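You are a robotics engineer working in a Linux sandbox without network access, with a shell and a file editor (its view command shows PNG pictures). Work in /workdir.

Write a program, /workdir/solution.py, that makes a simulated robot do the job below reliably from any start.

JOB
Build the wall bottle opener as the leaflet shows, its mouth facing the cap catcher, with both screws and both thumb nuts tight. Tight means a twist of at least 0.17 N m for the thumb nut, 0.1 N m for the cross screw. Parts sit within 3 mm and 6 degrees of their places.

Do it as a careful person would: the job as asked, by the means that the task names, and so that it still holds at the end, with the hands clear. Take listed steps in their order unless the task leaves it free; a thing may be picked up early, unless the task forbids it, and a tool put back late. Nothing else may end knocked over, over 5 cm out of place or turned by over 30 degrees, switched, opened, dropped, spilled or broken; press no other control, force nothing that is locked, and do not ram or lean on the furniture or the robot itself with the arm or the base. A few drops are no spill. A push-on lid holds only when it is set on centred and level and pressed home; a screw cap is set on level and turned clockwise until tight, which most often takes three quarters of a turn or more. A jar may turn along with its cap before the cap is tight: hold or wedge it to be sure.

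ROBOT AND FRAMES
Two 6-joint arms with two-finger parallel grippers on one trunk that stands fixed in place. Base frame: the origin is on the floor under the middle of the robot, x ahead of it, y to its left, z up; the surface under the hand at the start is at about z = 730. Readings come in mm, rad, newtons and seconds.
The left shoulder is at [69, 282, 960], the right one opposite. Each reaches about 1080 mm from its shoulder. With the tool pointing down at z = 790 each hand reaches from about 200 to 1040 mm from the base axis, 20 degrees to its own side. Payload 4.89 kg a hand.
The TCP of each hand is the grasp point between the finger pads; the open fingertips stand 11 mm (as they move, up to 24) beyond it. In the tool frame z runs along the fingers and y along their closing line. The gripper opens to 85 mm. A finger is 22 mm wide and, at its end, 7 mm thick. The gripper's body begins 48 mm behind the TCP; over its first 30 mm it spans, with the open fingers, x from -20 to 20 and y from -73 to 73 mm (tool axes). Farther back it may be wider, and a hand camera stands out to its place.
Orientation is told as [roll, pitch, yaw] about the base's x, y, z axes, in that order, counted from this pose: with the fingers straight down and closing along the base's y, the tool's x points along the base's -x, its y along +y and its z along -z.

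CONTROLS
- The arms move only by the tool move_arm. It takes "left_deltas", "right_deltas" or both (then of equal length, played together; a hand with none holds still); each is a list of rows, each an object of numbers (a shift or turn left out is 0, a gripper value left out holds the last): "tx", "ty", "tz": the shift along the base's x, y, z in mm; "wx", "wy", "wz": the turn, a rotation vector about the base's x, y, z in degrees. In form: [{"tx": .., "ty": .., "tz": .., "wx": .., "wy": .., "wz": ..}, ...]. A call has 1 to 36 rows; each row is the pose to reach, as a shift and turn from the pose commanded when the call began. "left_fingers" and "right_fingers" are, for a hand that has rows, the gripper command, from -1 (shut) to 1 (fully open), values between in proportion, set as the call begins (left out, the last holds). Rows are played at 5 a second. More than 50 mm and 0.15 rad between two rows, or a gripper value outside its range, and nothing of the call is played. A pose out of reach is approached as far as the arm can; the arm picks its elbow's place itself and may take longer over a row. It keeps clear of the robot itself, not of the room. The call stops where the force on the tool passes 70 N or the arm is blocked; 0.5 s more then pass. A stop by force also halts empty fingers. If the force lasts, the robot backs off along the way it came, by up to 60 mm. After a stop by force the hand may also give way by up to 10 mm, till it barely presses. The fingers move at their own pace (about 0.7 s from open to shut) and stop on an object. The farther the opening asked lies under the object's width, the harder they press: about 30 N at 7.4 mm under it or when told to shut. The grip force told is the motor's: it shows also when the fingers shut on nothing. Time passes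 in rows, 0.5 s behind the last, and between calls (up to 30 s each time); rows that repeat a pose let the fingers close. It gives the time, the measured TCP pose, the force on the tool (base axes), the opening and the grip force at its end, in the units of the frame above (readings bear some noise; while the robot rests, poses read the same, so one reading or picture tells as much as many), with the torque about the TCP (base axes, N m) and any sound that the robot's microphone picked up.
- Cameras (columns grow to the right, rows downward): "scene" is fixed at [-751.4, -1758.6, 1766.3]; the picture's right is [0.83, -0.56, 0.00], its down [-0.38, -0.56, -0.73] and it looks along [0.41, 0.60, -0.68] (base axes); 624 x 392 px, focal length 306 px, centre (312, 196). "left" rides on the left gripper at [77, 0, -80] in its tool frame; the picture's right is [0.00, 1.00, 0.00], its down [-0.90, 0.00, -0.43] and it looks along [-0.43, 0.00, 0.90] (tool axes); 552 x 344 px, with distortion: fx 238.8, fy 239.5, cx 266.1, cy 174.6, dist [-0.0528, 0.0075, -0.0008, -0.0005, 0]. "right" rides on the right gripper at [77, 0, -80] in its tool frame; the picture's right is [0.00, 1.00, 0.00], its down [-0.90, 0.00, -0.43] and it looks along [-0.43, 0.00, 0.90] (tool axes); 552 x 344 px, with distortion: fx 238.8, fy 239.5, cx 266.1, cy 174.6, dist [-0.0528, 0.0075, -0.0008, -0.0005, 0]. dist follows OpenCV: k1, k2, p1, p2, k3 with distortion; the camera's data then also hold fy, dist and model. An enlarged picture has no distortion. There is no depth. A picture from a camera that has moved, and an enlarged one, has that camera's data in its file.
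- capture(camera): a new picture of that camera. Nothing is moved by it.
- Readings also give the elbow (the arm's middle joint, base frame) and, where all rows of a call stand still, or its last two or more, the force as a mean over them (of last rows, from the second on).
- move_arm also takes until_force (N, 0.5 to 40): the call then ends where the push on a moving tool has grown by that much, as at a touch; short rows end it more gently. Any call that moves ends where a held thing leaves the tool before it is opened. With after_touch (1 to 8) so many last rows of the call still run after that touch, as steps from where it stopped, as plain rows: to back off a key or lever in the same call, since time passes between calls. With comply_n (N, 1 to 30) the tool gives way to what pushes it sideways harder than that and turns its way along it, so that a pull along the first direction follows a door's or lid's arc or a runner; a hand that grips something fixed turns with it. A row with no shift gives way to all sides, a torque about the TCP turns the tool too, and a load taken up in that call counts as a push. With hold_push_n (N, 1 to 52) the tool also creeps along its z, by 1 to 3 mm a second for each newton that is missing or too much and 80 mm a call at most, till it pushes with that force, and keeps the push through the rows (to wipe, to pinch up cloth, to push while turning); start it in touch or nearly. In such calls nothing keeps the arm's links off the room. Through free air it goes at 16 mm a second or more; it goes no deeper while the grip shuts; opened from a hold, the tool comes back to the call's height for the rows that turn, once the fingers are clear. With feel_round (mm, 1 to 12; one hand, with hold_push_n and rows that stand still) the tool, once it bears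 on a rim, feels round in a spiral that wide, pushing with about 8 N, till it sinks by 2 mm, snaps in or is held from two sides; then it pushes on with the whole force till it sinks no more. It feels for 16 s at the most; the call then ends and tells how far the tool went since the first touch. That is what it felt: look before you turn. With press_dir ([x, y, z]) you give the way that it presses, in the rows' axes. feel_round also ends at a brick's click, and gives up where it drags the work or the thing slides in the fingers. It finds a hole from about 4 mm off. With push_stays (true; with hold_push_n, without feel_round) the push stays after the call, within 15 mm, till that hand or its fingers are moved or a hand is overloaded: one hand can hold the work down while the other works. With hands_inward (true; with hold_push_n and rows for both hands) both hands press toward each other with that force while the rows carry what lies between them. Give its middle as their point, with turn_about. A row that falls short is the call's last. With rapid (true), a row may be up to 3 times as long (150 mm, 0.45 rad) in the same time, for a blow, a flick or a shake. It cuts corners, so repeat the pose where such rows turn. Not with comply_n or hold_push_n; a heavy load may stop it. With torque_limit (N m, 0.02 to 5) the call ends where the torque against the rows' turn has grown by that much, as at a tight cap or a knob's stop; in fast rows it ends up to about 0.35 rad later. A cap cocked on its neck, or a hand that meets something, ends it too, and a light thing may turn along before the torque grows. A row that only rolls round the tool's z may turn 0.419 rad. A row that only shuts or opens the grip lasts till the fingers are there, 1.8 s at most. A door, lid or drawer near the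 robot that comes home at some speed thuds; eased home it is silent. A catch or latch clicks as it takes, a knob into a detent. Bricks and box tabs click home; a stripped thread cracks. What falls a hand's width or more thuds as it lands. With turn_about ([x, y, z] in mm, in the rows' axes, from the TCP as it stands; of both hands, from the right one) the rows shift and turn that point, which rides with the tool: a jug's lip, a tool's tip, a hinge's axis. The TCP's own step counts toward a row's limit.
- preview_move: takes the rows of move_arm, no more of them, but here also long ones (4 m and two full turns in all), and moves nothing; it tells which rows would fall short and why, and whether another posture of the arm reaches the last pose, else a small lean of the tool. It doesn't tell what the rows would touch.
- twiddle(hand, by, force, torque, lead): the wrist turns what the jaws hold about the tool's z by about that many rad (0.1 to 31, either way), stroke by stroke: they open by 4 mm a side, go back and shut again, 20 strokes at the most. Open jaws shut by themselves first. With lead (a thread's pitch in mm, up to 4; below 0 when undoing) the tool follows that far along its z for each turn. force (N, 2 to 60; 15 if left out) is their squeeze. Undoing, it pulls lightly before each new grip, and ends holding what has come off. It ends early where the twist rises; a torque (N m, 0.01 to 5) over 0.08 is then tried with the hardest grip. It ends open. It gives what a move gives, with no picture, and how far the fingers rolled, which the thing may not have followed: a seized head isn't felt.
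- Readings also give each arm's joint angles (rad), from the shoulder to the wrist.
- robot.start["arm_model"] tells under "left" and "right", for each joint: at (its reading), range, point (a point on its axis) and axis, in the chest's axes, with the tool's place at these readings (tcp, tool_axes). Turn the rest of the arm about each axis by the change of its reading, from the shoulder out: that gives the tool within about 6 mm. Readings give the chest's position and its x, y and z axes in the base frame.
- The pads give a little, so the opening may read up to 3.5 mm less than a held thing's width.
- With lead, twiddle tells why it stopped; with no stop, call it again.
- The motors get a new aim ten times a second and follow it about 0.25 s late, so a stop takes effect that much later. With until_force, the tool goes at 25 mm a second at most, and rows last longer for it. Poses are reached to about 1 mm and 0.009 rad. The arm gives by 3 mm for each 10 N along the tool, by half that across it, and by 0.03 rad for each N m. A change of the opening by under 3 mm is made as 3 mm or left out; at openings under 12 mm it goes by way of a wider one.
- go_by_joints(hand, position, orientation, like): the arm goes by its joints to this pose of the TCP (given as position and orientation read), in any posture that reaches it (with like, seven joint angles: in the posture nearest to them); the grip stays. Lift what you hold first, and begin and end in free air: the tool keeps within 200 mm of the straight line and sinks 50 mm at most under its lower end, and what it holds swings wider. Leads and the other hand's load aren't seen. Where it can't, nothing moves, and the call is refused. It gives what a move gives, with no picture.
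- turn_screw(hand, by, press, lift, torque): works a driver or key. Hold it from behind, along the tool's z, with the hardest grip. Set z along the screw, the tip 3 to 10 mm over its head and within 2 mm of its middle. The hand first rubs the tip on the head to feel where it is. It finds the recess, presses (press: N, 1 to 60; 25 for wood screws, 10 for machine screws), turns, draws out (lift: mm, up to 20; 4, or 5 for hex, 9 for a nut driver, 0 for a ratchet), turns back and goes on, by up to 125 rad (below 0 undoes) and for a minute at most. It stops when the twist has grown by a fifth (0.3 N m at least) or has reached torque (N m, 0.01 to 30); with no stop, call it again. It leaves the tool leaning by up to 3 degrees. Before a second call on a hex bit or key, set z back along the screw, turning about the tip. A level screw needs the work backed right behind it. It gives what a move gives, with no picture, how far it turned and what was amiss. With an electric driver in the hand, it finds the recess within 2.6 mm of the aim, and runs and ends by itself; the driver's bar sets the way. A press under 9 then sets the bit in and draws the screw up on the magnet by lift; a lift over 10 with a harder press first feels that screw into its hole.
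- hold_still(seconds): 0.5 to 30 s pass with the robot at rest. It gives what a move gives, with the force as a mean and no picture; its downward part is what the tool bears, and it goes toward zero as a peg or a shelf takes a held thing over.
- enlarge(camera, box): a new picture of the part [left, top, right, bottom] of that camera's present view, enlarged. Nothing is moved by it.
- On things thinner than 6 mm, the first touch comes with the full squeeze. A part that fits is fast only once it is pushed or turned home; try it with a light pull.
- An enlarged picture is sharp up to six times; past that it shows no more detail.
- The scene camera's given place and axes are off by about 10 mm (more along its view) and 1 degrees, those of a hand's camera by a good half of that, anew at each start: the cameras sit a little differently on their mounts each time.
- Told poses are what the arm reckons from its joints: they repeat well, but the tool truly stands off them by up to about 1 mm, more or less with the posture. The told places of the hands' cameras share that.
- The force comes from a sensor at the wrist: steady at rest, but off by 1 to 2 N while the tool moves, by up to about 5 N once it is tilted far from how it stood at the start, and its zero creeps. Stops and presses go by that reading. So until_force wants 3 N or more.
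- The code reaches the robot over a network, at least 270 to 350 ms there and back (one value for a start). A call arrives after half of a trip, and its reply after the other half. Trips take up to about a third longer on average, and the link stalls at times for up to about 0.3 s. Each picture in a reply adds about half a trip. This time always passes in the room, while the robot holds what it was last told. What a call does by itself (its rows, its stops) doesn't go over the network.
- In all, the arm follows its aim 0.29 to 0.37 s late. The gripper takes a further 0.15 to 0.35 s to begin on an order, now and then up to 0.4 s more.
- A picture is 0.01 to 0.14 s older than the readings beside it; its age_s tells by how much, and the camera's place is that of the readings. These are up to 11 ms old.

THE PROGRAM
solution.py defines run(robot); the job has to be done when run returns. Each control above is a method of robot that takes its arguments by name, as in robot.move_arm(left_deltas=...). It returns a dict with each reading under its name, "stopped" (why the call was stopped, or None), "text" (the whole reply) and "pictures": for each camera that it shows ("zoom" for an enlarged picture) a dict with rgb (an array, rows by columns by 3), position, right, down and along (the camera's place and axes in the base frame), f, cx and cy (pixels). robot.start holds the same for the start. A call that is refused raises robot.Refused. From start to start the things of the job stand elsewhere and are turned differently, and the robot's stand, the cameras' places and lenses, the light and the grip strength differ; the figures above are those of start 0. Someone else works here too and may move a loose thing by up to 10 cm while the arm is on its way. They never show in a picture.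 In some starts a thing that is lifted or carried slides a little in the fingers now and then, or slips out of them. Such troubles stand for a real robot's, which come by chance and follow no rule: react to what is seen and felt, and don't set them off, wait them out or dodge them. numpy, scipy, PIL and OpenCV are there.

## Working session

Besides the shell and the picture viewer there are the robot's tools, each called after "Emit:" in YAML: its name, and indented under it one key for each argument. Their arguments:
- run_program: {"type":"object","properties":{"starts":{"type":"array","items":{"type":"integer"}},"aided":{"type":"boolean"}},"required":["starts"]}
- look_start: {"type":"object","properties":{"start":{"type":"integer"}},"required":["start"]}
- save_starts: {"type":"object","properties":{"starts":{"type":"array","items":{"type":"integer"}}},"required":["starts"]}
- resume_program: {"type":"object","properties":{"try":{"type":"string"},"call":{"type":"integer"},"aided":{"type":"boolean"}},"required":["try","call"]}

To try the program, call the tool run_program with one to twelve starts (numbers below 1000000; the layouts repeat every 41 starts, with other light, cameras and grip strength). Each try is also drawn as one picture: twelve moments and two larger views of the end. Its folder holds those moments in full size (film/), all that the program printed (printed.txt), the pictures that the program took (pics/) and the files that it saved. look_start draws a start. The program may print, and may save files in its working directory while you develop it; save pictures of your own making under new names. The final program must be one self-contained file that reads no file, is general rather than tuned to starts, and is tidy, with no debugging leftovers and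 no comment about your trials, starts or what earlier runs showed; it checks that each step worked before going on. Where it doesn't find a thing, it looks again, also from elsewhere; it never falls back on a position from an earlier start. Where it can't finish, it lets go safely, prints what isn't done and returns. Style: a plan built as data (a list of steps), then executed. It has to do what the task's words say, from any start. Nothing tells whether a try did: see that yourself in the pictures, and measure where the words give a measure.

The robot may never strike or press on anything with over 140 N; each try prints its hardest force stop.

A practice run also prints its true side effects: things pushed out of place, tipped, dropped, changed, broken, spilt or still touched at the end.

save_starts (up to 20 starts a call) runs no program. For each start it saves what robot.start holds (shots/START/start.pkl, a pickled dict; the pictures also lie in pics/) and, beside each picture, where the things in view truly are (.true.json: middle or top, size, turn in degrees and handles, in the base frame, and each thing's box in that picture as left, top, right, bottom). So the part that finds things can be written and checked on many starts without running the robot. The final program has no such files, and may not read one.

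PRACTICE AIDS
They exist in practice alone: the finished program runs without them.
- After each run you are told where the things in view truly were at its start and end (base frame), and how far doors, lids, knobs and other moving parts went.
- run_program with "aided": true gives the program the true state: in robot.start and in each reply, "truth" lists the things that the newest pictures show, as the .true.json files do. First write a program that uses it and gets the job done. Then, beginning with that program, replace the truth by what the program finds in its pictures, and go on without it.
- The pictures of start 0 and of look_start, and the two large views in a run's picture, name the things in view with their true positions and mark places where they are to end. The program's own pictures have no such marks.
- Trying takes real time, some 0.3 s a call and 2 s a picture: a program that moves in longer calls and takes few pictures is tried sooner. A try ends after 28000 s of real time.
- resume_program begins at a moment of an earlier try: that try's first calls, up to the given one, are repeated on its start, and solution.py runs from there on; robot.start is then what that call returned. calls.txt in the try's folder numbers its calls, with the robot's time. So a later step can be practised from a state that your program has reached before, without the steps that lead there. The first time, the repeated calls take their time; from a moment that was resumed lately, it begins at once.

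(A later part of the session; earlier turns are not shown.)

```bash
cd /workdir && cat src/c_view.py src/d_parts.py
```

```text
# ---------------------------------------------------------------------------------------------------------------------
# Pictures, and fitting known shapes to them
# ---------------------------------------------------------------------------------------------------------------------


def block(x, y, z):
    """A box as its low and its high corner, from its three ranges."""
    return np.array([sorted(x), sorted(y), sorted(z)], float).T


def corners_of(box):
    return np.array(list(itertools.product(*box.T)))


def hidden(points, eye, boxes):
    """Which points lie behind or in one of the boxes, seen from the eye."""
    out = np.zeros(len(points), bool)
    ray = points - eye
    ray = np.where(np.abs(ray) < 1e-9, 1e-9, ray)
    for low, high in boxes:
        a, b = (low - eye) / ray, (high - eye) / ray
        enter, leave = np.minimum(a, b).max(1), np.maximum(a, b).min(1)
        out |= (enter < leave) & (enter < 1) & (leave > 0)
    return out


def sample(image, uv, border=cv2.BORDER_CONSTANT):
    return cv2.remap(image, uv.astype(np.float32), None, cv2.INTER_LINEAR, borderMode=border)


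def finger_boxes(opening, margin=0.0):
    """The fingers and their links, in the tool frame."""
    tip, m = fingertip(opening), margin
    boxes = [block((-20 - m, 20 + m), (-45 - m, 45 + m), (-80, -48 + m))]
    for s in (-1, 1):
        inner = opening / 2 - m
        boxes += [block((-11 - m, 11 + m), (s * inner, s * (opening / 2 + 7.5 + m)), (tip - 38, tip + m)),
                  block((-8 - m, 8 + m), (s * inner, s * (opening / 2 + 14 + m)), (tip - 38, tip - 6 + m)),
                  block((-14 - m, 14 + m), (s * inner, s * (opening / 2 + 27 + m)), (-70, tip - 39 + m)),
                  block((-20 - m, 20 + m), (s * 0.3 * inner, s * (62 + 0.12 * opening + m)), (-80, tip - 56 + m))]
    return boxes


# Colours are logarithms: red over green, green over blue and brightness, counted from the table's colour. Each material
# has a mean, a spread and the correlations between the three.
MATERIALS = {
    "table": ((0, 0, -0.04), (0.014, 0.017, 0.12), (0.5, -0.3, -0.3)),
    "paper": ((-0.01, -0.03, 0.2), (0.017, 0.018, 0.08), (0.5, -0.1, -0.1)),
    "black": ((0.01, -0.03, -0.83), (0.016, 0.018, 0.14), (0.3, 0, 0)),
    "green": ((-0.38, 0.29, -0.43), (0.045, 0.052, 0.15), (-0.8, 0.5, -0.5)),
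    "oak": ((0.23, 0.27, -0.24), (0.03, 0.051, 0.13), (0.5, -0.6, -0.2)),
    "maple": ((0.12, 0.19, -0.11), (0.044, 0.056, 0.29), (0.9, -0.8, -0.8)),
    "walnut": ((0.12, 0.11, -0.63), (0.024, 0.033, 0.23), (0.7, -0.2, -0.1)),
    "redwood": ((0.46, 0.04, -0.73), (0.054, 0.031, 0.14), (0.7, -0.3, -0.3)),
    "red": ((0.9, 0.02, -0.67), (0.144, 0.05, 0.29), (0.8, -0.8, -0.8)),
    "brass": ((0.2, 0.88, -0.52), (0.042, 0.097, 0.27), (0.7, -0.8, -0.6)),
}


def likelihood(colours, material):
    mean, spread, (ab, al, bl) = MATERIALS[material]
    whiten = np.linalg.cholesky(np.linalg.inv(np.outer(spread, spread) * [[1, ab, al], [ab, 1, bl], [al, bl, 1]])).T
    z = cv2.transform(colours, np.column_stack([whiten, -whiten @ mean]))
    return np.float32(np.linalg.det(whiten)) * cv2.pow(1 + cv2.transform(z * z, np.full((1, 3), 0.25)), -3.5)


class View:
    """An undistorted picture from a hand's camera, with the camera's place and what stands in front of it."""

    def __init__(self, picture, hand):
        self.hand, self.rgb = hand, picture["rgb"].astype(np.float32)
        self.f, self.middle = picture["f"], vec(picture["cx"], picture["cy"])
        axes = Rotation.from_matrix(np.column_stack([picture["right"], picture["down"], picture["along"]])).as_matrix()
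        self.reading = pose(hand.pose[:3, 3] + hand.offset, axes @ CAMERA_MOUNT[:3, :3].T)
        self.finger_boxes, self.screens = finger_boxes(hand.opening, 1.0), []
        self.tone = cv2.GaussianBlur(self.rgb + 25, (0, 0), 0.8)
        self.mount()

    def mount(self):
        """Places the camera by what is known of its hand."""
        self.tool = shifted(self.reading, -self.hand.offset)
        self.frame = self.tool @ CAMERA_MOUNT @ self.hand.lens_error

    @cached_property
    def colours(self):
        logs = np.log(cv2.GaussianBlur(self.rgb, (0, 0), 0.7) + 8)
        return cv2.transform(logs, np.array([[1, -1, 0], [0, 1, -1], [1 / 3] * 3]))

    @cached_property
    def likelihoods(self):
        return sum(likelihood(self.colours - self.hand.table_colour, material) for material in MATERIALS)

    def share(self, material, covered):
        """How likely each pixel is to show a material. Steel has no colour of its own: where known things cover the table
        it is what is grey, and elsewhere what is grey, stands out from its surroundings and glitters."""
        colours = self.colours - self.hand.table_colour
        if material != "steel":
            return likelihood(colours, material) / self.likelihoods
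        size, tint = colours.shape[1::-1], np.hypot(colours[..., 0] + 0.015, colours[..., 1] + 0.035)
        scale = self.scale(self.at_height(vec(*size) / 2, TABLE))
        grey = np.exp(-(tint / 0.13) ** 4)
        levels = np.clip(np.where(grey[..., None] > 0.5, colours, (0, 0, -0.2)) * 80 + 128, 0, 255).astype(np.uint8)
        small = cv2.resize(levels, None, None, 0.5 / scale, 0.5 / scale, cv2.INTER_AREA)
        surroundings = (cv2.resize(cv2.medianBlur(small, 13), size).astype(np.float32) - 128) / 80
        contrast = np.minimum(np.linalg.norm((colours - surroundings) * np.float32([10, 10, 3]), axis=-1), 1.5) * grey
        dy, dx = np.array(np.gradient(colours[..., 2])) * scale * cv2.erode(grey, np.ones((3, 3)))
        xx, xy, yy = (cv2.GaussianBlur(product, (0, 0), 3 * scale) for product in (dx * dx, dx * dy, dy * dy))
        glitter = np.clip((xx + yy - np.hypot(xx - yy, 2 * xy)) / 0.05 ** 2, 0, 1)
        on_things = np.exp(-(tint / np.maximum(0.55 * cv2.GaussianBlur(tint, (0, 0), 8 * scale), 0.05)) ** 4)
        return np.minimum(cv2.GaussianBlur(np.maximum(contrast * glitter, covered * on_things), (0, 0), 0.6 * scale), 1)

    def outline(self, screens, margin=0.0):
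        """The pixels that show boxes, each given with its pose."""
        mask = np.zeros(self.rgb.shape[:2], np.uint8)
        for T, box in screens:
            corners = apply(T, corners_of(box + [[-margin], [margin]]))
            if self.scale(corners).max() > 0:
                cv2.fillConvexPoly(mask, cv2.convexHull(np.clip(self.project(corners), -9999, 9999).round().astype(np.int32)), 1)
        return mask > 0

    @property
    def eye(self):
        return self.frame[:3, 3]

    def project(self, points):
        p = apply(inv(self.frame), points)
        return self.f * p[..., :2] / np.maximum(p[..., 2:], 1) + self.middle - 0.5

    def rays(self, pixels):
        xy = (np.asarray(pixels, float) + 0.5 - self.middle) / self.f
        return np.concatenate([xy, np.ones_like(xy[..., :1])], -1) @ self.frame[:3, :3].T

    def at_height(self, pixels, z):
        ray = self.rays(pixels)
        return self.eye + ray * (z - self.eye[2]) / ray[..., 2:]

    def scale(self, point):
        """Pixels for each mm at a point."""
        return self.f / apply(inv(self.frame), point)[..., 2]

    def sees(self, points, border=3):
        uv = self.project(points)
        seen = np.all((uv > border) & (uv < vec(*self.rgb.shape[1::-1]) - 1 - border), axis=1)
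        for T, boxes in [(self.tool, self.finger_boxes)] + self.screens:
            seen &= ~hidden(apply(inv(T), points), apply(inv(T), self.eye), boxes)
        return seen

    def steps(self, uv, normal, reach):
        """How strongly the colour changes along each normal, for offsets within the reach."""
        offsets = np.arange(-np.ceil(reach) - 1, np.ceil(reach) + 1.1, 0.5)
        line = uv[:, None] + normal[:, None] * offsets[None, :, None]
        tangent = normal[:, None, ::-1] * vec(1, -1)
        tones = sum(sample(self.tone, line + k * tangent, cv2.BORDER_REPLICATE) for k in (-1.5, 0, 1.5)) / 3
        change = (tones[:, 2:] - tones[:, :-2]) / ndimage.uniform_filter1d(tones, 25, axis=1, mode="nearest")[:, 1:-1]
        grey = change.mean(2, keepdims=True)
        return offsets[1:-1], np.sqrt(grey[..., 0] ** 2 + 6 * ((change - grey) ** 2).mean(2))


class Shape:
    """The edges of a rigid thing, in its own frame, and the boxes that hide them."""

    def __init__(self, bevel=0.0):
        self.bevel = bevel
        self.rows = np.zeros((0, 4, 3))
        self.boxes = []

    def line(self, a, b, face_a=Z, face_b=Z, spacing=2.5, inset=1.0):
        a, b = vec(*a), vec(*b)
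        length = np.linalg.norm(b - a)
        at = np.linspace(inset, length - inset, max(2, int(length / spacing)))
        self.rows = np.r_[self.rows, [[a + s * unit(b - a), unit(b - a), face_a, face_b] for s in at]]

    def ring(self, centre, radius, count=20, face=Z):
        spokes = [along(a) for a in np.arange(count) * 360 / count]
        self.rows = np.r_[self.rows, [[centre + radius * s, np.cross(Z, s), face, face] for s in spokes]]

    def rim(self, x, y, z):
        corners = [(x[0], y[0], z), (x[1], y[0], z), (x[1], y[1], z), (x[0], y[1], z)]
        for a, b in zip(corners, corners[1:] + corners[:1]):
            self.line(a, b)

    def solid(self, x, y, z, foot=True):
        """The twelve edges of a box, or the eight above its foot."""
        box = block(x, y, z)
        self.boxes.append(box + [[0.2], [-0.2]])
        for axis, i, j in itertools.product(range(3), (0, 1), (0, 1)):
            u, v = (axis + 1) % 3, (axis + 2) % 3
            a, b = box.copy()
            a[u] = b[u] = box[i, u]
            a[v] = b[v] = box[j, v]
            if foot or b[2] > box[0, 2]:
                self.line(a, b, np.eye(3)[u] * (2 * i - 1), np.eye(3)[v] * (2 * j - 1))

    def edges(self, eye):
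        """The points and directions of the edges that show from an eye."""
        points, tangents, face_a, face_b = self.rows.transpose(1, 0, 2)
        a, b = dot(unit(eye - points), face_a), dot(unit(eye - points), face_b)
        shows = (np.maximum(a, b) > 0.05) & ~hidden(points, eye, self.boxes)
        share = np.where(np.minimum(a, b) > 0, 0.5, (a > b) == (a + b > 0))[:, None]
        cut = self.bevel * (dot(face_a, face_b) < 0.5)[:, None] * (share * face_a + (1 - share) * face_b)
        return (points - cut)[shows], tangents[shows]


class Round:
    """The edges of a turned thing, from its outline: (radius, height) from the foot up. Rings are further circles, as
    (radius, height, the way their face looks)."""

    def __init__(self, outline, rings=(), spacing=1.0):
        self.outline, self.spacing = np.array(outline, float), spacing
        slope = unit(np.diff(self.outline, axis=0))
        self.normals = slope[:, ::-1] * vec(1, -1)
        circles = [(*self.outline[i + 1], self.normals[i], self.normals[i + 1])
                   for i in range(len(slope) - 1) if slope[i] @ slope[i + 1] < 0.85]
        circles += [(r, z, vec(*face), vec(*face)) for r, z, face in rings]
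        self.rows = np.array([[r * s + z * Z, np.cross(Z, s), a[0] * s + a[1] * Z, b[0] * s + b[1] * Z]
                              for r, z, a, b in circles
                              for s in map(along, np.linspace(0, 360, max(10, int(6 * r / spacing)), endpoint=False))])

    def edges(self, eye):
        points, tangents, face_a, face_b = self.rows.transpose(1, 0, 2)
        sight = unit(eye - points)
        shows = np.maximum(dot(sight, face_a), dot(sight, face_b)) > 0.05
        points, tangents = [points[shows]], [tangents[shows]]
        for a, b, (out, up) in zip(self.outline, self.outline[1:], self.normals):
            length = np.linalg.norm(b - a)
            cosine = (a[0] * out - (eye[2] - a[1]) * up) / max(out * np.hypot(*eye[:2]), 1e-9)
            if abs(cosine) < 1 and length > 1.5 * self.spacing:
                for sign in (-1, 1):
                    spoke = along(heading_of(eye) + sign * np.degrees(np.arccos(cosine)))
                    ends = np.array([r * spoke + z * Z for r, z in (a, b)])
                    count = int(length / self.spacing * 1.5)
                    points.append(ends[0] + np.outer((np.arange(count) + 0.5) / count, ends[1] - ends[0]))
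                    tangents.append(np.tile(unit(ends[1] - ends[0]), (count, 1)))
        points, tangents = np.concatenate(points), np.concatenate(tangents)
        path = points[:, None] + unit(eye - points)[:, None] * (self.spacing * np.arange(1, 25))[:, None]
        radius = np.interp(path[..., 2], *self.outline.T[::-1], left=0, right=0)
        shows = ~np.any(np.hypot(path[..., 0], path[..., 1]) < radius - 0.3, axis=1)
        return points[shows], tangents[shows]


def nudge(T, delta):
    return T @ pose(delta[:3], turn(delta[3:]))


def match_edges(view, shape, T, reach):
    """Finds the picture's edge across each edge point of the shape, within so many mm."""
    points, tangents = shape.edges(apply(inv(T), view.eye))
    seen = view.sees(apply(T, points))
    points, tangents = points[seen], tangents[seen]
    if len(points) == 0:
        return points, np.zeros((0, 2)), np.zeros(0), np.zeros(0)
    uv = view.project(apply(T, points))
    normal = unit(view.project(apply(T, points + 0.2 * tangents)) - uv)[:, ::-1] * vec(1, -1)
    reach = max(reach * view.scale(apply(T, points.mean(0))), 2.0)
    offsets, step = view.steps(uv, normal, reach)
    peaks = (step[:, 1:-1] >= step[:, :-2]) & (step[:, 1:-1] > step[:, 2:])
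    worth = np.sqrt(step[:, 1:-1]) * peaks * np.exp(-(offsets[1:-1] / reach) ** 2)
    best, row = worth.argmax(1) + 1, np.arange(len(uv))
    before, peak, after = step[row, best - 1], step[row, best], step[row, best + 1]
    offset = offsets[best] + 0.25 * (after - before) / np.maximum(2 * peak - before - after, 1e-6)
    weight = np.clip((peak - 0.012) / 0.05, 0, 1) * peaks[row, best - 1]
    return points, normal, (uv * normal).sum(1) + offset * (weight > 0), weight


@dataclass
class Fit:
    pose: np.ndarray
    support: float
    count: int


FLAT, LEVEL, FREE = (50, 50, 0, 0, 0, 50), (50, 50, 50, 0, 0, 50), (50,) * 6


def fit(views, shape, start, slack=FLAT, reaches=(5, 3, 2, 1, 0.7), about=None, lens_slack=(0,) * 6):
    """Moves a shape till its edges lie on the pictures' edges. Slack is the likely error of the start along and about
    the axes of a frame, the shape's own if none is given; with lens_slack the camera's place on its hand is found too."""
    about = start if about is None else about
    inner = inv(about) @ start
    sigma = vec(*slack, *lens_slack)
    free = np.flatnonzero(sigma)
    frames = [view.frame for view in views]
    delta = np.zeros(12)

    def placed(d):
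        return nudge(about, d[:6]) @ inner

    def misses(d, matches):
        out, T = [], placed(d)
        for view, frame, (points, normal, target, _) in zip(views, frames, matches):
            view.frame = nudge(frame, d[6:]) if any(lens_slack) else frame
            out.append((view.project(apply(T, points)) * normal).sum(1) - target)
        return np.concatenate(out)
< truncated lines 296-322 >
...0, 17.0, 14.0, 64.0, 76.0, 82.0
POCKET_X, SCREW_Y, SIDE_X, SIDE_Y, BOTTOM_X, STUDS_X = -75.0, 31.0, 92.0, 52.0, 130.0, (66.0, 118.0)
FLANGE, HOOD_Y = 4.0, 20.3
HOOD = [(-23, 4), (-16.5, 22), (-5.5, 28.5), (8, 32), (22, 30), (22, 4)]


def both(half):
    return -half, half


def board_shape():
    shape = Shape()
    shape.solid(both(150), both(65), (0, BOARD_TOP), foot=False)
    shape.rim((POCKET_X - 26.6, POCKET_X + 26.6), both(40.6), BOARD_TOP)
    for s in (-1, 1):
        shape.line((39.6, 57.4 * s, BOARD_TOP), (144.4, 57.4 * s, BOARD_TOP))
        shape.line((39.6, 46.6 * s, BOARD_TOP), (124, 46.6 * s, BOARD_TOP))
        shape.line((39.6, 46.6 * s, BOARD_TOP), (39.6, 57.4 * s, BOARD_TOP))
        shape.line((BOTTOM_X + 5.4 * s, -46, BOARD_TOP), (BOTTOM_X + 5.4 * s, 46, BOARD_TOP))
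        shape.ring(vec(POCKET_X, SCREW_Y * s, POCKET_FLOOR), 2.5, 12)
    for radius in (4.5, 8):
        shape.ring(vec(-131, 0, BOARD_TOP), radius)
    return shape


def opener_shape():
    shape = Shape()
    shape.solid(both(26), both(40), (0, FLANGE))
    shape.boxes += [block((-16, 21.5), both(HOOD_Y - 0.3), (3, 21)), block((-5, 21.5), both(HOOD_Y - 0.3), (3, 28))]
    faces = [unit(vec(a[1] - b[1], 0, b[0] - a[0])) for a, b in zip(HOOD, HOOD[1:])]
    for s in (-1, 1):
        shape.ring(vec(0, SCREW_Y * s, FLANGE), 3.4, 14)
        for a, b, face in zip(HOOD, HOOD[1:], faces):
            shape.line((a[0], HOOD_Y * s, a[1]), (b[0], HOOD_Y * s, b[1]), Y * s, face, inset=0.5)
        shape.line((-23, HOOD_Y * s, FLANGE), (22, HOOD_Y * s, FLANGE), Y * s, Y * s)
        shape.line((22, 17 * s, FLANGE), (22, 17 * s, 21.5), X, X)
    shape.line((22, -HOOD_Y, 30), (22, HOOD_Y, 30), X, Z)
    shape.line((22, -17, 21.5), (22, 17, 21.5), X, X)
    return shape


def side_shape():
    shape = Shape(bevel=0.6)
    shape.boxes.append(block(both(4.8), both(51.8), (0.2, 49.8)))
    outline = [(-52, 0), (-52, 56), (-43.5, 56), (-43.5, 50), (-8.5, 50), (-8.5, 56), (8.5, 56), (8.5, 50), (43.5, 50),
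               (43.5, 56), (52, 56), (52, 0), (-52, 0)]
    faces = [unit(vec(0, a[1] - b[1], b[0] - a[0])) for a, b in zip(outline, outline[1:])]
    for a, b, face, next_face in zip(outline, outline[1:], faces, faces[1:] + faces[:1]):
        shape.line((-5, *b), (5, *b), face, next_face, spacing=1.5)
        for s in (-1, 1):
            shape.line((5 * s, *a), (5 * s, *b), X * s, face)
    return shape


def plain_shape(x, y, z, hole=None):
    shape = Shape(bevel=0.6)
    shape.solid(both(x / 2), both(y / 2), (0, z))
    if hole:
        shape.ring(Z * z, hole / 2)
        shape.ring(Z * 0, hole / 2, face=-Z)
    return shape


def leaflet_shape():
    shape = Shape()
    shape.line((0, -210, 0), (0, 210, 0), spacing=4)
    for y in both(210):
        shape.line((0, y, 0), apply(LEAFLET_LEAN, (0, y, 120)), spacing=4)
    return shape


LEAFLET_LEAN = pose(R=turn(Y * 20))
SCREW_SHAPE = Round([(0, 0), (2.1, 0), (2.8, 1.4), (2.8, 10.7), (5.45, 10.7), (5.45, 13.7), (3.8, 15.2), (0, 15.2)],
                    spacing=0.5)
NUT_SHAPE = Round([(0, 0), (6.5, 0), (6.5, 5), (12.3, 5), (12.3, 14.5), (11.5, 15), (0, 15)],
                  [(3.3, 15, (0, 1)), (3.3, 0, (0, -1))])
DRIVER_SHAPE = Round([(0, 0), (0.8, 0), (2.8, 2.6), (2.9, 98), (8, 98), (12.4, 103), (12.5, 123), (15.6, 140), (16.3, 190),
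                      (14.5, 198), (10, 202), (4, 204), (0, 204)],
                     [(2.9, 15, (1, 0)), (12.5, 123, (1, 0)), (16.3, 187, (1, 0))], spacing=1.5)


@dataclass(eq=False)
class Grip:
    """The tool's pose in a thing's frame, the width that it pinches, and whether the thing can be fitted in this grip."""
    tool: np.ndarray
    width: float
    cost: float
    final: bool


def pinches(point, closing, approach, width, leans=(0,), spots=((0, 8),), cost=0.0, final=True):
    """Grips on a point, leaned about the closing line. A spot is where the point lies on the pads: how far toward
    their leading edge, and how far behind their tip."""
    grips = []
    for lean, (across, depth), flip in itertools.product(leans, spots, (1, -1)):
        z = turn(closing * lean) @ approach
        R = np.column_stack([np.cross(flip * closing, z), flip * closing, z])
        spot = vec(-across * flip * (np.sign(lean) or 1), 0, fingertip(width) - depth)
        grips.append(Grip(pose(vec(*point) - R @ spot, R), width, cost + abs(across) / 20, final))
    return grips


def all_round(size, closing, approach, cost):
    """Grips across a board of this size from every side, none so deep that the board would meet the palm."""
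    grips = []
    for angle in np.arange(0, 360, 22.5):
        way = turn(closing * angle) @ approach
        point = Z * size[2] / 2 - way * max(np.abs(way) @ size / 2 - 25, 0)
        grips += pinches(point, closing, way, closing @ size, spots=[(0, 8)], cost=cost, final=False)
    return grips


def by_the_edges(size, closing, face, offsets, cost):
    """Grips across a board that lies on either face, on the lower corners of the pads."""
    return [grip for way in (face, -face) for offset in offsets
            for grip in pinches(Z * size[2] / 2 + Y * offset + way * (face @ size / 2 - 3.5), closing, -way, closing @ size,
                                LEANS, [(6, 3.5)], cost + abs(offset) / 50, final=False)]


def half_turns(middle, *axes):
    return [np.eye(4)] + [pose(middle) @ pose(R=turn(180 * axis)) @ pose(-middle) for axis in axes]


def disc(radius, z):
    """Boxes that together make up a disc."""
    return [(flat(0, 0, 0, yaw), block(both(radius), both(0.42 * radius), z)) for yaw in (0, 45, 90, 135)]


def skin(box, spacing):
    """Points all over a box."""
    axes = [np.linspace(a, b, int(np.ceil((b - a) / spacing)) + 1) for a, b in box.T]
    points = np.array(list(itertools.product(*axes)))
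    return points[np.any((points == box[0]) | (points == box[1]), axis=1)]


def upright(*boxes):
    return [(np.eye(4), box) for box in boxes]


@dataclass
class Coat:
    """Patches of surface in one material: their middles, and their normals scaled by their areas."""
    material: str
    points: np.ndarray
    areas: np.ndarray


def box_coat(material, bulk, spacing):
    points, areas = [], []
    for (T, box), axis, end in itertools.product(bulk, range(3), (0, 1)):
        counts = np.where(np.arange(3) == axis, 1, np.maximum(np.round((box[1] - box[0]) / spacing), 2)).astype(int)
        size = np.where(np.arange(3) == axis, 1, (box[1] - box[0]) / counts)
        patches = box[0] + (np.array(list(np.ndindex(*counts))) + 0.5) * size
        patches[:, axis] = box[end, axis]
        points.append(apply(T, patches))
        areas.append(np.tile(T[:3, axis] * (2 * end - 1) * size.prod(), (len(patches), 1)))
    points, areas = np.concatenate(points), np.concatenate(areas)
    outside = np.ones(len(points), bool)
    for T, box in bulk:
        probes = apply(inv(T), points + 0.1 * unit(areas))
        outside &= np.any((probes < box[0]) | (probes > box[1]), axis=1)
    return Coat(material, points[outside], areas[outside])


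def round_coat(material, shape, spacing, *heights):
    points, areas = [], []
    for a, b, (out, up) in zip(shape.outline, shape.outline[1:], shape.normals):
        rings = int(np.ceil(np.linalg.norm(b - a) / spacing))
        for radius, z in a + np.outer((np.arange(rings) + 0.5) / rings, b - a):
            count = max(4, int(2 * np.pi * radius / spacing))
            for spoke in map(along, np.arange(count) * 360 / count):
                if not heights or any(low <= z <= high for low, high in heights):
                    points.append(radius * spoke + z * Z)
                    areas.append((out * spoke + up * Z) * 2 * np.pi * radius / count * np.linalg.norm(b - a) / rings)
    return Coat(material, np.array(points), np.array(areas))


@dataclass(eq=False)
class Kind:
    """Bulk is a list of (pose, box). Coats are what it shows of which material; one material's name stands for all of
    its bulk. Twins are the poses in which it is the same. Rests are the tilts, as rotation vectors, in which it can lie,
    and topples are tilts from which it drops into the first rest."""
    name: str
    shape: object
    bulk: list
    coats: object = ()
    grips: list = field(default_factory=list)
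    twins: list = field(default_factory=lambda: [np.eye(4)])
    rests: list = field(default_factory=lambda: [Z * 0])
    topples: list = field(default_factory=list)

    def __post_init__(self):
        self.corners = np.concatenate([apply(T, corners_of(box)) for T, box in self.bulk])
        self.middle = (self.corners.min(0) + self.corners.max(0)) / 2
        self.radius = np.linalg.norm(self.corners - self.middle, axis=1).max()
        self.turned = isinstance(self.shape, Round)
        self.skin = np.concatenate([apply(T, skin(box, 9)) for T, box in self.bulk])
        if isinstance(self.coats, str):
            self.coats = [box_coat(self.coats, self.bulk, self.radius / 6)]

    def spins(self, tilt):
        """Whether it looks the same from every side when it lies at this tilt."""
        return self.turned and abs(turn(tilt)[2, 2]) > 0.99

    def lowest(self, R):
        """How far above its origin its lowest point is, with these axes."""
        if self.turned:
            return (self.shape.outline @ vec(-np.hypot(*R[2, :2]), R[2, 2])).min()
        return (self.corners @ R[2]).min()

    def lying(self, R, x, y, floor=TABLE):
        """Its pose with these axes, its middle over a point and its lowest point on the floor."""
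        return pose((*(vec(x, y) - R[:2] @ self.middle), floor - self.lowest(R)), R)


SPINS = [flat(0, 0, 0, yaw) for yaw in range(0, 360, 15)]
LEANS = (0, -15, 15, -30, 30, -45, 45)
SCREW_HEAD, SCREW_LENGTH, SCREW_TILT = 12.2, 15.2, 74.5
RACK_FLOOR, RACK_PITCH = 8.0, 48.0
SIDE_SIZE, BOTTOM_SIZE, SLAT_SIZE = vec(10, 104, 56), vec(10, 93, 49), vec(34, 122, 12)

BOARD = Kind("backboard", board_shape(), upright(
    block(both(150), both(65), (0, BOARD_TOP)), *[block((x - 3, x + 3), both(3), (0, STUD_TOP)) for x in STUDS_X]),
    [box_coat("oak", upright(block(both(150), both(65), (0, BOARD_TOP))), 18)])
OPENER = Kind("opener", opener_shape(),
              upright(block(both(26), both(40), (0, FLANGE)), block((-23, 22), both(HOOD_Y), (0, 22)),
                      block((-11, 22), both(HOOD_Y), (0, 32))), "red",
              pinches((4, 0, 20), Y, -Z, 2 * HOOD_Y, LEANS, [(0, 9)])
              + pinches((0, 0, 3), X, -Z, 52, LEANS[1:], [(8.5, 1)], cost=2, final=False)
              + pinches((0, 0, 2), X, -Z, 52, range(90, 271, 15), [(0, 8)], cost=2, final=False)
              + pinches((6, 0, 20), Y, -Z, 2 * HOOD_Y, (-60, -75, 60, 75), [(0, 6)], cost=1, final=False),
              rests=[Y * 0, X * 127, X * -127, Y * 180, Y * 98], topples=[X * 60, X * -60])
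SIDE = Kind("side panel", side_shape(),
            upright(block(both(5), both(52), (0, 50)),
                    *[block(both(5), y, (0, 56)) for y in ((-52, -43.5), both(8.5), (43.5, 52))]), "maple",
            pinches((0, 0, 35), X, -Z, 10, LEANS[:3], [(0, 12)]) + pinches((0, 0, 41), X, -Z, 10, LEANS, [(0, 11)], cost=0.4)
            + all_round(SIDE_SIZE, X, -Z, 1) + by_the_edges(SIDE_SIZE, Z, X, [0], 0)
            + by_the_edges(vec(10, 104, 50), Z, X, [-26, 26], 0.5),
            half_turns(Z * 28, Z), [Y * 0, Y * 90, X * 90])
BOTTOM = Kind("bottom panel", plain_shape(*BOTTOM_SIZE), upright(block(both(5), both(46.5), (0, 49))), "maple",
              [grip for y in (-25, 25) for grip in pinches((0, y, 35), X, -Z, 10, LEANS, [(0, 11)])]
              + all_round(BOTTOM_SIZE, X, -Z, 1) + by_the_edges(BOTTOM_SIZE, Z, X, [0, -25, 25], 0),
              half_turns(Z * 24.5, X, Y, Z), [Y * 0, Y * 90, X * 90])
SLAT = Kind("slat", plain_shape(*SLAT_SIZE, hole=7), upright(block(both(17), both(61), (0, 12))), "redwood",
            [grip for y in (0, -30, 30) for grip in pinches((0, y, 9), X, -Z, 34, spots=[(0, 3.5)], cost=abs(y) / 30)]
            + by_the_edges(SLAT_SIZE, X, Z, [0, -25, 25, -48, 48], 0.5) + all_round(SLAT_SIZE, Z, X, 1),
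            half_turns(Z * 6, X, Y, Z), [Y * 0, Y * 90, X * 90])
SCREW = Kind("screw", SCREW_SHAPE, disc(3, (0, 11)) + disc(5.45, (10.7, SCREW_LENGTH)), [round_coat("steel", SCREW_SHAPE, 2)],
             pinches((0, 0, SCREW_HEAD), Y, -Z, 10.9, (14,), [(-7.2, 2.8)])
             + pinches((0, 0, SCREW_HEAD), Y, -Z, 10.9, (SCREW_TILT,), [(0, 4.3)], final=False)
             + pinches((0, 0, SCREW_HEAD), Y, -Z, 10.9, (30, 45, 60), [(-7.5, 3)], final=False)
             + pinches((0, 0, SCREW_HEAD), Y, -Z, 10.9, (90, 105, 118), [(7.5, 3)], final=False)
             + pinches((0, 0, SCREW_HEAD + 0.6), Y, -Z, 10.9, (135, 150), [(9, 1.2)], cost=1, final=False)
             + pinches((0, 0, 2.8), Y, -Z, 5.6, (120, 135, 150, 180), [(6, 3)], cost=1, final=False)
             + pinches((0, 0, 7.8), turn(Y * -SCREW_TILT) @ X, turn(Y * -SCREW_TILT) @ -Z, 15.7, LEANS, [(7.5, 2)], 2, False),
             SPINS, [Y * SCREW_TILT, Y * 180])
NUT = Kind("thumb nut", NUT_SHAPE, disc(6.5, (0, 5)) + disc(12.5, (5, 15)), [round_coat("brass", NUT_SHAPE, 4)],
           pinches((0, 0, 10), Y, -Z, 25, spots=[(0, 5)])
           + pinches((0, 0, 10), Y, -Z, 25, range(15, 181, 15), [(0, 4), (-7, 3), (7, 3)], cost=0.3, final=False),
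           SPINS, [Y * 0, Y * 90, Y * 180, Y * 41])
DRIVER_COLLAR = pinches((0, 0, 113), Y, -Z, 25, (90, 75, 105, 60, 120), [(0, 6)])
DRIVER_HANDLE = pinches((0, 0, 166), Y, -Z, 32, (90, 75, 105, 60, 120), [(0, 8)])
DRIVER_BUTT = pinches((0, 0, 180), Y, -Z, 32, spots=[(0, 19)])
DRIVER = Kind("screwdriver", DRIVER_SHAPE, disc(3, (0, 98)) + disc(12.5, (98, 130)) + disc(16.3, (130, 204)),
              [round_coat("green", DRIVER_SHAPE, 8, (98, 123), (187, 204)), round_coat("black", DRIVER_SHAPE, 10, (123, 187)),
               round_coat("steel", DRIVER_SHAPE, 8, (0, 98))],
              DRIVER_COLLAR + DRIVER_HANDLE, SPINS, [Y * 87.3])
RACK_BULK = upright(block(both(65.5), both(35), (0, RACK_FLOOR)),
                    *[block((a * s, b * s), both(35), (0, 26)) for a, b in ((5.5, 42.5), (53.5, 65.5)) for s in (-1, 1)])
RACK = Kind("panel rack", plain_shape(131, 70, 26), RACK_BULK,
            [box_coat("maple", upright(*[block((x - 5, x + 5), both(50), (38, 59)) for x in (-RACK_PITCH, 0, RACK_PITCH)]), 12)])
SCREW_BLOCK = Kind("screw block", plain_shape(90, 40, 22), upright(block(both(45), both(20), (0, 22))), "walnut")
NUT_BOARD = Kind("nut board", plain_shape(110, 50, 18),
                 upright(block(both(55), both(25), (0, 18)), block(both(30), both(3), (0, 26))), "walnut")
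LEAFLET = Kind("leaflet", leaflet_shape(), [(LEAFLET_LEAN, block((0, 6), both(212), (0, 295)))],
               [box_coat("paper", [(LEAFLET_LEAN, block((0, 0.1), y, z)) for y, z in
                                   ((both(210), (0, 10)), ((-210, -200), (10, 80)), ((200, 210), (10, 80)))], 12),
                box_coat("table", upright(block((-16, -4), both(225), (0, 0.1))), 16)])
```

```bash
cd /workdir && sed -n 290,315p src/c_view.py; sed -n 1,10p src/d_parts.py; cat src/e_plan.py src/f_find.py
```

```text
    def misses(d, matches):
        out, T = [], placed(d)
        for view, frame, (points, normal, target, _) in zip(views, frames, matches):
            view.frame = nudge(frame, d[6:]) if any(lens_slack) else frame
            out.append((view.project(apply(T, points)) * normal).sum(1) - target)
        return np.concatenate(out)

    for reach in reaches:
        matches = [match_edges(view, shape, placed(delta), reach) for view in views]
        weight = np.concatenate([m[3] for m in matches])
        if len(weight) < 8:
            return Fit(start, 0.0, 0)
        pixel = np.concatenate([np.full(len(m[3]), view.scale(start[:3, 3])) for view, m in zip(views, matches)])
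        slope = np.column_stack([misses(delta + 0.01 * np.eye(12)[i], matches) for i in free])
        miss = misses(delta, matches)
        slope = (slope - miss[:, None]) / 0.01
        change = np.zeros(len(free))
        for width in (1.0, 0.6, 0.4, 0.3, 0.3):
            trust = weight / (1 + ((miss + slope @ change) / np.maximum(width * reach * pixel, 0.5)) ** 2) ** 2
            trust /= np.maximum(pixel / 3, 1) ** 2
            normal_matrix = slope.T @ (slope * trust[:, None]) + np.diag(sigma[free] ** -2.0)
            change = -np.linalg.solve(normal_matrix, slope.T @ (trust * miss) + delta[free] / sigma[free] ** 2)
        delta[free] += change
        miss = misses(delta, matches)
    agrees = np.abs(miss) < np.maximum(0.5 * reaches[-1] * pixel, 0.9)
    return Fit(placed(delta), float(np.mean(agrees * np.minimum(2 * weight, 1))), len(miss))


# ---------------------------------------------------------------------------------------------------------------------
# The parts. Each has its origin in the middle of its foot as it stands when fitted.
# ---------------------------------------------------------------------------------------------------------------------

BOARD_TOP, POCKET_FLOOR, GROOVE_FLOOR, NOTCH_FLOOR, SLAT_TOP, STUD_TOP = 20.0, 17.0, 14.0, 64.0, 76.0, 82.0
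POCKET_X, SCREW_Y, SIDE_X, SIDE_Y, BOTTOM_X, STUDS_X = -75.0, 31.0, 92.0, 52.0, 130.0, (66.0, 118.0)
FLANGE, HOOD_Y = 4.0, 20.3
HOOD = [(-23, 4), (-16.5, 22), (-5.5, 28.5), (8, 32), (22, 30), (22, 4)]


# ---------------------------------------------------------------------------------------------------------------------
# Room for the arm, and the choice of grips
# ---------------------------------------------------------------------------------------------------------------------

MAP_CORNER, MAP_SIZE = vec(300, -800), (1000, 1600)


@dataclass(eq=False)
class Thing:
    """Its place, in the board's frame, is set once it is fitted, and its home is where the robot first took it from. Of a
    lost thing the pose is only where it last was."""
    kind: Kind
    pose: np.ndarray
    place: np.ndarray = None
    home: np.ndarray = None
    lost: bool = False
    tight: bool = False

    @property
    def middle(self):
        return apply(self.pose, self.kind.middle)

    @property
    def boxes(self):
        return [(self.pose @ T, box) for T, box in self.kind.bulk]


FINGER = np.r_[skin(block(both(11), (0, 7), (-7, 0)), 5), skin(block(both(11), (0, 14), (-38, -7)), 6)]
KNUCKLE = np.r_[skin(block(both(14), (0, 26), (-52, -39)), 13), skin(block(both(20), (0, 30), (-72, -58)), 14)]
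BODY = np.concatenate(
    [skin(box, 18) for box in (block(both(20), both(68), (-98, -66)), block((-57, -30), both(18), (-125, -83)),
                               block((60, 99), both(14), (-118, -83)))]
    + [[39 * along(a) + z * Z for a in range(0, 360, 24) for z in range(-205, -99, 21)]])
BALL = 48 * unit(np.array([p for p in itertools.product((-1, 0, 1), (-1, 0, 1), (-1, 0)) if any(p)], float))


def carried(poses, points):
    return points @ np.swapaxes(poses[:, :3, :3], 1, 2) + poses[:, None, :3, 3]


class Relief:
    """The height of everything on the table, mm by mm."""

    def __init__(self, things):
        self.heights = np.full(MAP_SIZE, TABLE, np.float32)
        self.widened = {0: self.heights}
        for thing in things:
            for T, box in thing.boxes:
                self.add(T, box)

    def add(self, T, box):
        corners = apply(T, corners_of(box))[:, :2] - MAP_CORNER
        low, high = (np.clip(c, 0, MAP_SIZE).astype(int) for c in (corners.min(0), corners.max(0) + 2))
        x, y = np.mgrid[low[0]:high[0], low[1]:high[1]]
        feet = apply(inv(T), np.stack([x + MAP_CORNER[0], y + MAP_CORNER[1], 0 * x], -1))
        up = np.where(np.abs(T[2, :3]) < 1e-9, 1e-9, T[2, :3])
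        a, b = (box[0] - feet) / up, (box[1] - feet) / up
        bottom, top = np.minimum(a, b).max(-1), np.maximum(a, b).min(-1)
        self.heights[x, y] = np.maximum(self.heights[x, y], np.where(top >= bottom, top, 0))

    def at(self, points, margin=0):
        """The greatest height within a margin of each point."""
        if margin not in self.widened:
            self.widened[margin] = cv2.dilate(
                self.heights, cv2.getStructuringElement(cv2.MORPH_ELLIPSE, (2 * margin + 1,) * 2))
        cells = np.clip(np.round(points[..., :2] - MAP_CORNER), 0, np.subtract(MAP_SIZE, 1)).astype(int)
        return self.widened[margin][cells[..., 0], cells[..., 1]]

    def above(self, points, margin):
        return (points[..., 2] - self.at(points, margin)).min(-1)

    def room(self, hand, poses, width, opening, margin=1):
        """How far the hand could sink from each pose while its fingers are anywhere from a width to an opening."""
        def pair(points, span):
            points = points + vec(0, span / 2, fingertip(width))
            return np.r_[points, points * vec(1, -1, 1)]
        fingers = np.concatenate([pair(FINGER, span) for span in np.linspace(width, opening, 2 + int(opening - width) // 16)])
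        if len(poses) == 0:
            return np.zeros(0)
        middle, ahead, link = hand.wrist(poses)
        elbow_side = hand.sign * np.cross(Z, ahead)
        joints = np.stack([middle, middle - 50 * link] + [middle - 105 * link + s * elbow_side for s in (0, 45, 90, 135)], 1)
        return np.min([self.above(carried(poses, fingers), margin),
                       self.above(carried(poses, np.r_[pair(KNUCKLE, opening), BODY]), 8) - 4,
                       self.above((joints[:, :, None] + BALL).reshape(len(poses), -1, 3), 20) - 15], axis=0)

    def shows(self, point, eye):
        path = point + np.outer(np.arange(4, 200, 2), unit(eye - point))
        return self.above(path, 0) > 0


def way_in(tool):
    """The way that the fingers come down on a thing: as steeply as they can without moving along their closing line."""
    closing = tool[..., :3, 1]
    return unit(closing * closing[..., 2:] - Z)


def holds(relief, hand, T, kind, grips, hardness=1.0, leeway=0.0, shunned=()):
    """For each grip, the best tool pose for a thing at this pose, and its cost; that is infinite if none will do.
    Shunned tool poses have failed before."""
    poses = T @ np.array(kind.twins)[:, None] @ np.array([grip.tool for grip in grips])
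    widths, skew = np.array([grip.width for grip in grips]), np.abs(poses[..., 2, 1])
    usable = (skew < (0.3 if kind.turned else 0.8)) & (poses[..., 2, 2] < -0.4)
    usable[usable] = hand.reaches(poses[usable], -leeway) & hand.reaches(shifted(poses[usable], Z * 70), -leeway)
    costs = np.full(usable.shape, np.inf)
    for width in set(widths[usable.any(0)]):
        chosen = usable & (widths == width)
        chosen[chosen] = relief.room(hand, poses[chosen], width, width + 6) > 0.3 - leeway
        for back in (12, 30):
            askew = chosen & (skew > 0.3)
            chosen[askew] = relief.room(hand, shifted(poses[askew], -back * way_in(poses[askew])), width, width + 6) > 0
        tools = poses[chosen]
        costs[chosen] = (hardness * (np.degrees(np.arccos(np.clip(-tools[:, 2, 2], -1, 1))) / 45) ** 2 + 10 * skew[chosen]
                         + 0.8 * (relief.room(hand, tools, width, width + 9, margin=3) < 0)
                         + 0.5 * ~hand.reaches(tools, 25) + 0.4 * (hand.roll(tools) / 170) ** 2)
    for tool in shunned:
        costs += 2 * (np.abs((poses - tool)[..., :3, :] * (40, 40, 40, 1)).max((-1, -2)) < 8)
    best = costs.argmin(0), np.arange(len(grips))
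    return costs[best] + [grip.cost / 2 for grip in grips], poses[best]


def hold_costs(relief, hands, T, kind, **options):
    costs, poses = zip(*[holds(relief, hand, T, kind, kind.grips, **options) for hand in hands])
    return np.array(costs), np.array(poses)


@dataclass
class Leg:
    """One carry: by this hand in this grip, from a tool pose to a stop on the table or, with no stop, to its goal."""
    hand: Hand
    grip: Grip
    tool: np.ndarray
    stop: np.ndarray


def next_leg(relief, hands, thing, finish, stops, shunned=()):
    """The first carry of the cheapest way to get a thing into a grip for its job, or None. Finish is what the job costs
    with each hand in each grip. Stops are pairs of the pose in which it is let go and the pose in which it then lies."""
    kind, stop_cost = thing.kind, 2.5
    first, tools = hold_costs(relief, hands, thing.pose, kind, shunned=shunned)
    options = [(first + finish, None)]
    if np.isfinite(first.min()) and (first + finish).min() > first.min() + finish.min() + stop_cost:
        arrive = np.array([hold_costs(relief, hands, T, kind)[0] for T, _ in stops])
        leave = np.array([costs if T is then else hold_costs(relief, hands, then, kind)[0]
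                          for costs, (T, then) in zip(arrive, stops)])
        onward, between = (leave + finish).min((1, 2)), (leave[:, None] + arrive[None]).min((2, 3))
        for _ in range(2):
            onward = np.minimum(onward, (between + onward + stop_cost).min(1))
        options += [(first + costs + stop_cost + rest, T) for (T, _), costs, rest in zip(stops, arrive, onward)]
    costs, stop = min(options, key=lambda option: option[0].min())
    h, g = np.unravel_index(costs.argmin(), costs.shape)
    return Leg(hands[h], kind.grips[g], tools[h, g], stop) if np.isfinite(costs.min()) else None


def rake(relief, hand, thing, anchor, distance):
    """A way to draw a point of a thing toward a hand with shut fingers: its cost, the tool's pose behind the thing and
    its shift. The relief is without the thing."""
    alone, floor = Relief([thing]), thing.pose[2, 3] + thing.kind.lowest(thing.pose[:3, :3])
    outward, options = heading_of(anchor - hand.base), [(np.inf, None, None)]
    for aside, lean, yaw in itertools.product((0, -30, 30, -60, 60, -90, 90), (0, 12, 24, 36, 45), (0, 90, -90)):
        way, R = -along(outward + aside), tool_axes(outward + aside + yaw, lean, outward)
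        lowest = ((corners_of(block(both(11), both(7), (0, fingertip(0))))) @ R[2]).min()
        start = pose(np.r_[(anchor - fingertip(0) * R[:, 2])[:2], floor + 1.5 - lowest], R)
        behind = shifted(start[None], -np.outer(np.arange(6, thing.kind.radius + 40, 3), way))
        start = behind[np.argmax(alone.room(hand, behind, 0, 0, margin=3) > -1.4 + floor - TABLE)]
        path = shifted(start[None], np.outer(np.arange(-3, distance + 25, 4), way))
        if (hand.reaches(path).all() and hand.reaches(shifted(start, Z * 70))
                and min(relief.room(hand, path, 0, 0).min(), alone.room(hand, start[None], 0, 0)[0]) > 0.5):
            options.append(((lean / 30) ** 2 + (aside / 45) ** 2 + (yaw == 0) / 3, start, way * (distance + 5)))
    return min(options, key=lambda option: option[0])


# ---------------------------------------------------------------------------------------------------------------------
# Finding things by their colours and outlines
# ---------------------------------------------------------------------------------------------------------------------

ALIKE = {"maple": {"oak"}, "oak": {"maple"}, "steel": {"black"}}
DICE = np.random.default_rng(0)


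@dataclass
class Guess:
    """A pose, the net area in the right colour that it covers, what share of its outline that is, whether it is one of the
    kind's rests, and the pictures that show it."""
    pose: np.ndarray
    area: float
    fill: float
    resting: bool
    views: list


class Search:
    """What some pictures say for and against a kind of thing, apart from the things that are known to be there."""

    def __init__(self, kind, views, known):
        self.kind, self.views, self.known = kind, views, known
        materials = {coat.material for coat in kind.coats}
        materials = materials.union(*[ALIKE.get(material, ()) for material in materials])
        alike = [thing for thing in known if thing.kind is not RACK and materials & {coat.material for coat in thing.kind.coats}
                 or thing.kind is LEAFLET or thing.kind is RACK and "walnut" in materials]
        self.maps = {}
        for view in views:
            blind = view.outline([box for thing in alike for box in thing.boxes], 5 if kind is SCREW else 2)
            blind |= view.outline([(view.tool, box) for box in view.finger_boxes], 1)
            seen = (~blind).astype(np.float32)
            boxes = [box for thing in known for box in thing.boxes]
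            doubt, covered = np.where(view.outline(boxes), np.float32(-0.25), np.float32(-1)), view.outline(boxes, -2)
            self.maps[view] = [np.dstack([np.maximum(2 * view.share(coat.material, covered) - 1, doubt) * seen, seen])
                               for coat in kind.coats]

    def patches(self, relief, low, high):
        """Parts of a stretch of the table that show the kind's colour, each as points on what lies there."""
        step = np.clip(self.kind.radius / 8, 1.5, 5)
        x, y = np.mgrid[low[0]:high[0]:step, low[1]:high[1]:step]
        floor = np.dstack([x, y, relief.at(np.dstack([x, y]))])
        height = np.median(apply(self.kind.lying(turn(self.kind.rests[0]), 0, 0, 0), self.kind.coats[0].points)[:, 2])
        total = sum((sample(self.maps[view][0], view.project(floor + Z * height)) for view in self.views), 0 * floor[..., :2])
        shows = (total[..., 0] > -0.2 * total[..., 1]) & (total[..., 1] > 0.5)
        labels, _ = ndimage.label(ndimage.binary_opening(shows, np.ones((2, 2))))
        sizes = np.bincount(labels.ravel())[1:]
        least = 0.02 * np.linalg.norm(self.kind.coats[0].areas, axis=1).sum() / step ** 2
        return [floor[labels == i + 1] for i in np.argsort(-sizes)[:12] if sizes[i] > least]

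    def likeness(self, poses, views):
        """For each pose, the area of the right colour less that of a wrong one, and the area that is seen."""
        total = np.zeros((len(poses), 2))
        for i, coat in enumerate(self.kind.coats):
            points, areas = carried(poses, coat.points), coat.areas @ np.swapaxes(poses[:, :3, :3], 1, 2)
            for view in views:
                facing = np.maximum(dot(unit(view.eye - points), areas), 0)
                total += (facing[..., None] * sample(self.maps[view][i], view.project(points))).sum(1)
        return total.T / len(views)

    def climb(self, poses, views, spread):
        """Moves each pose by ever smaller random steps to where it covers the most of its colour."""
        for shrink in 0.75 ** np.arange(10):
            steps = DICE.normal(size=(len(poses), 16, 6)) * spread * shrink * (DICE.random((len(poses), 16, 6)) < 0.6)
            steps[:, 0] = 0
            trials = np.repeat(poses[:, None], 16, 1)
            middles = trials[..., :3, :3] @ self.kind.middle + trials[..., :3, 3]
            trials[..., :3, :3] = turn(steps[..., 3:].reshape(-1, 3)).reshape(-1, 16, 3, 3) @ trials[..., :3, :3]
            trials[..., :3, 3] = middles + steps[..., :3] - trials[..., :3, :3] @ self.kind.middle
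            scores = self.likeness(trials.reshape(-1, 4, 4), views)[0].reshape(-1, 16)
            poses = trials[np.arange(len(poses)), scores.argmax(1)]
        return poses

    def seeds(self, patch, rest, views):
        """The best few of many poses in one rest that are strewn over a patch, each turned another way."""
        kind = self.kind
        yaws = [0] if kind.spins(rest) else (-3, 0, 3) if kind is LEAFLET else range(0, 360, 15)
        poses = np.array([kind.lying(turn(Z * yaw) @ turn(rest), 0, 0, 0) for yaw in yaws])[np.arange(480) % len(yaws)]
        poses[:, :2, 3] = -poses[:, :2, :3] @ kind.coats[0].points.mean(0)
        poses[:, :3, 3] += patch[DICE.integers(len(patch), size=len(poses))]
        poses, chosen = poses[np.argsort(-self.likeness(poses, views)[0])], []
        while len(poses) and len(chosen) < 3:
            chosen.append(poses[0])
            for twin in kind.twins[:1] if kind.turned else kind.twins:
                poses = poses[dot(poses[:, :3, :3], (chosen[-1] @ twin)[:3, :3]).sum(1) < 2.5]
        return chosen

    def guesses(self, relief, low, high, loose):
        """For each patch in a stretch of the table, the poses that would explain it; the best come first. A loose thing
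        may also lean on others."""
        found, radius = [], self.kind.radius
        spread = vec(radius / 5, radius / 5, 0, 0, 0, 2 if self.kind is LEAFLET else 10)
        for patch in self.patches(relief, low, high):
            probes, centre = patch[None, ::len(patch) // 50 + 1] + Z * 5, patch.mean(0)
            shown = {view: sample(self.maps[view][0], view.project(probes))[0, :, 1].mean() for view in self.views}
            views = sorted((view for view in shown if shown[view] > 0.1), key=lambda v: -shown[v] ** 2 * v.scale(centre))[:4]
            if views:
                poses = np.array([T for rest in self.kind.rests for T in self.seeds(patch, rest, views)])
                poses = self.climb(poses[np.argsort(-self.likeness(poses, views)[0])[:8]], views, spread)
                resting = len(poses)
                if loose:
                    poses = np.r_[poses, self.climb(poses, views, spread + vec(0, 0, radius / 8, 12, 12, 0))]
                guesses = [Guess(T, area, area / max(seen, 1), i < resting, views)
                           for i, (T, area, seen) in enumerate(zip(poses, *self.likeness(poses, views)))]
                found.append(sorted(guesses, key=lambda guess: -guess.area))
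        return sorted(found, key=lambda guesses: -guesses[0].area)
```

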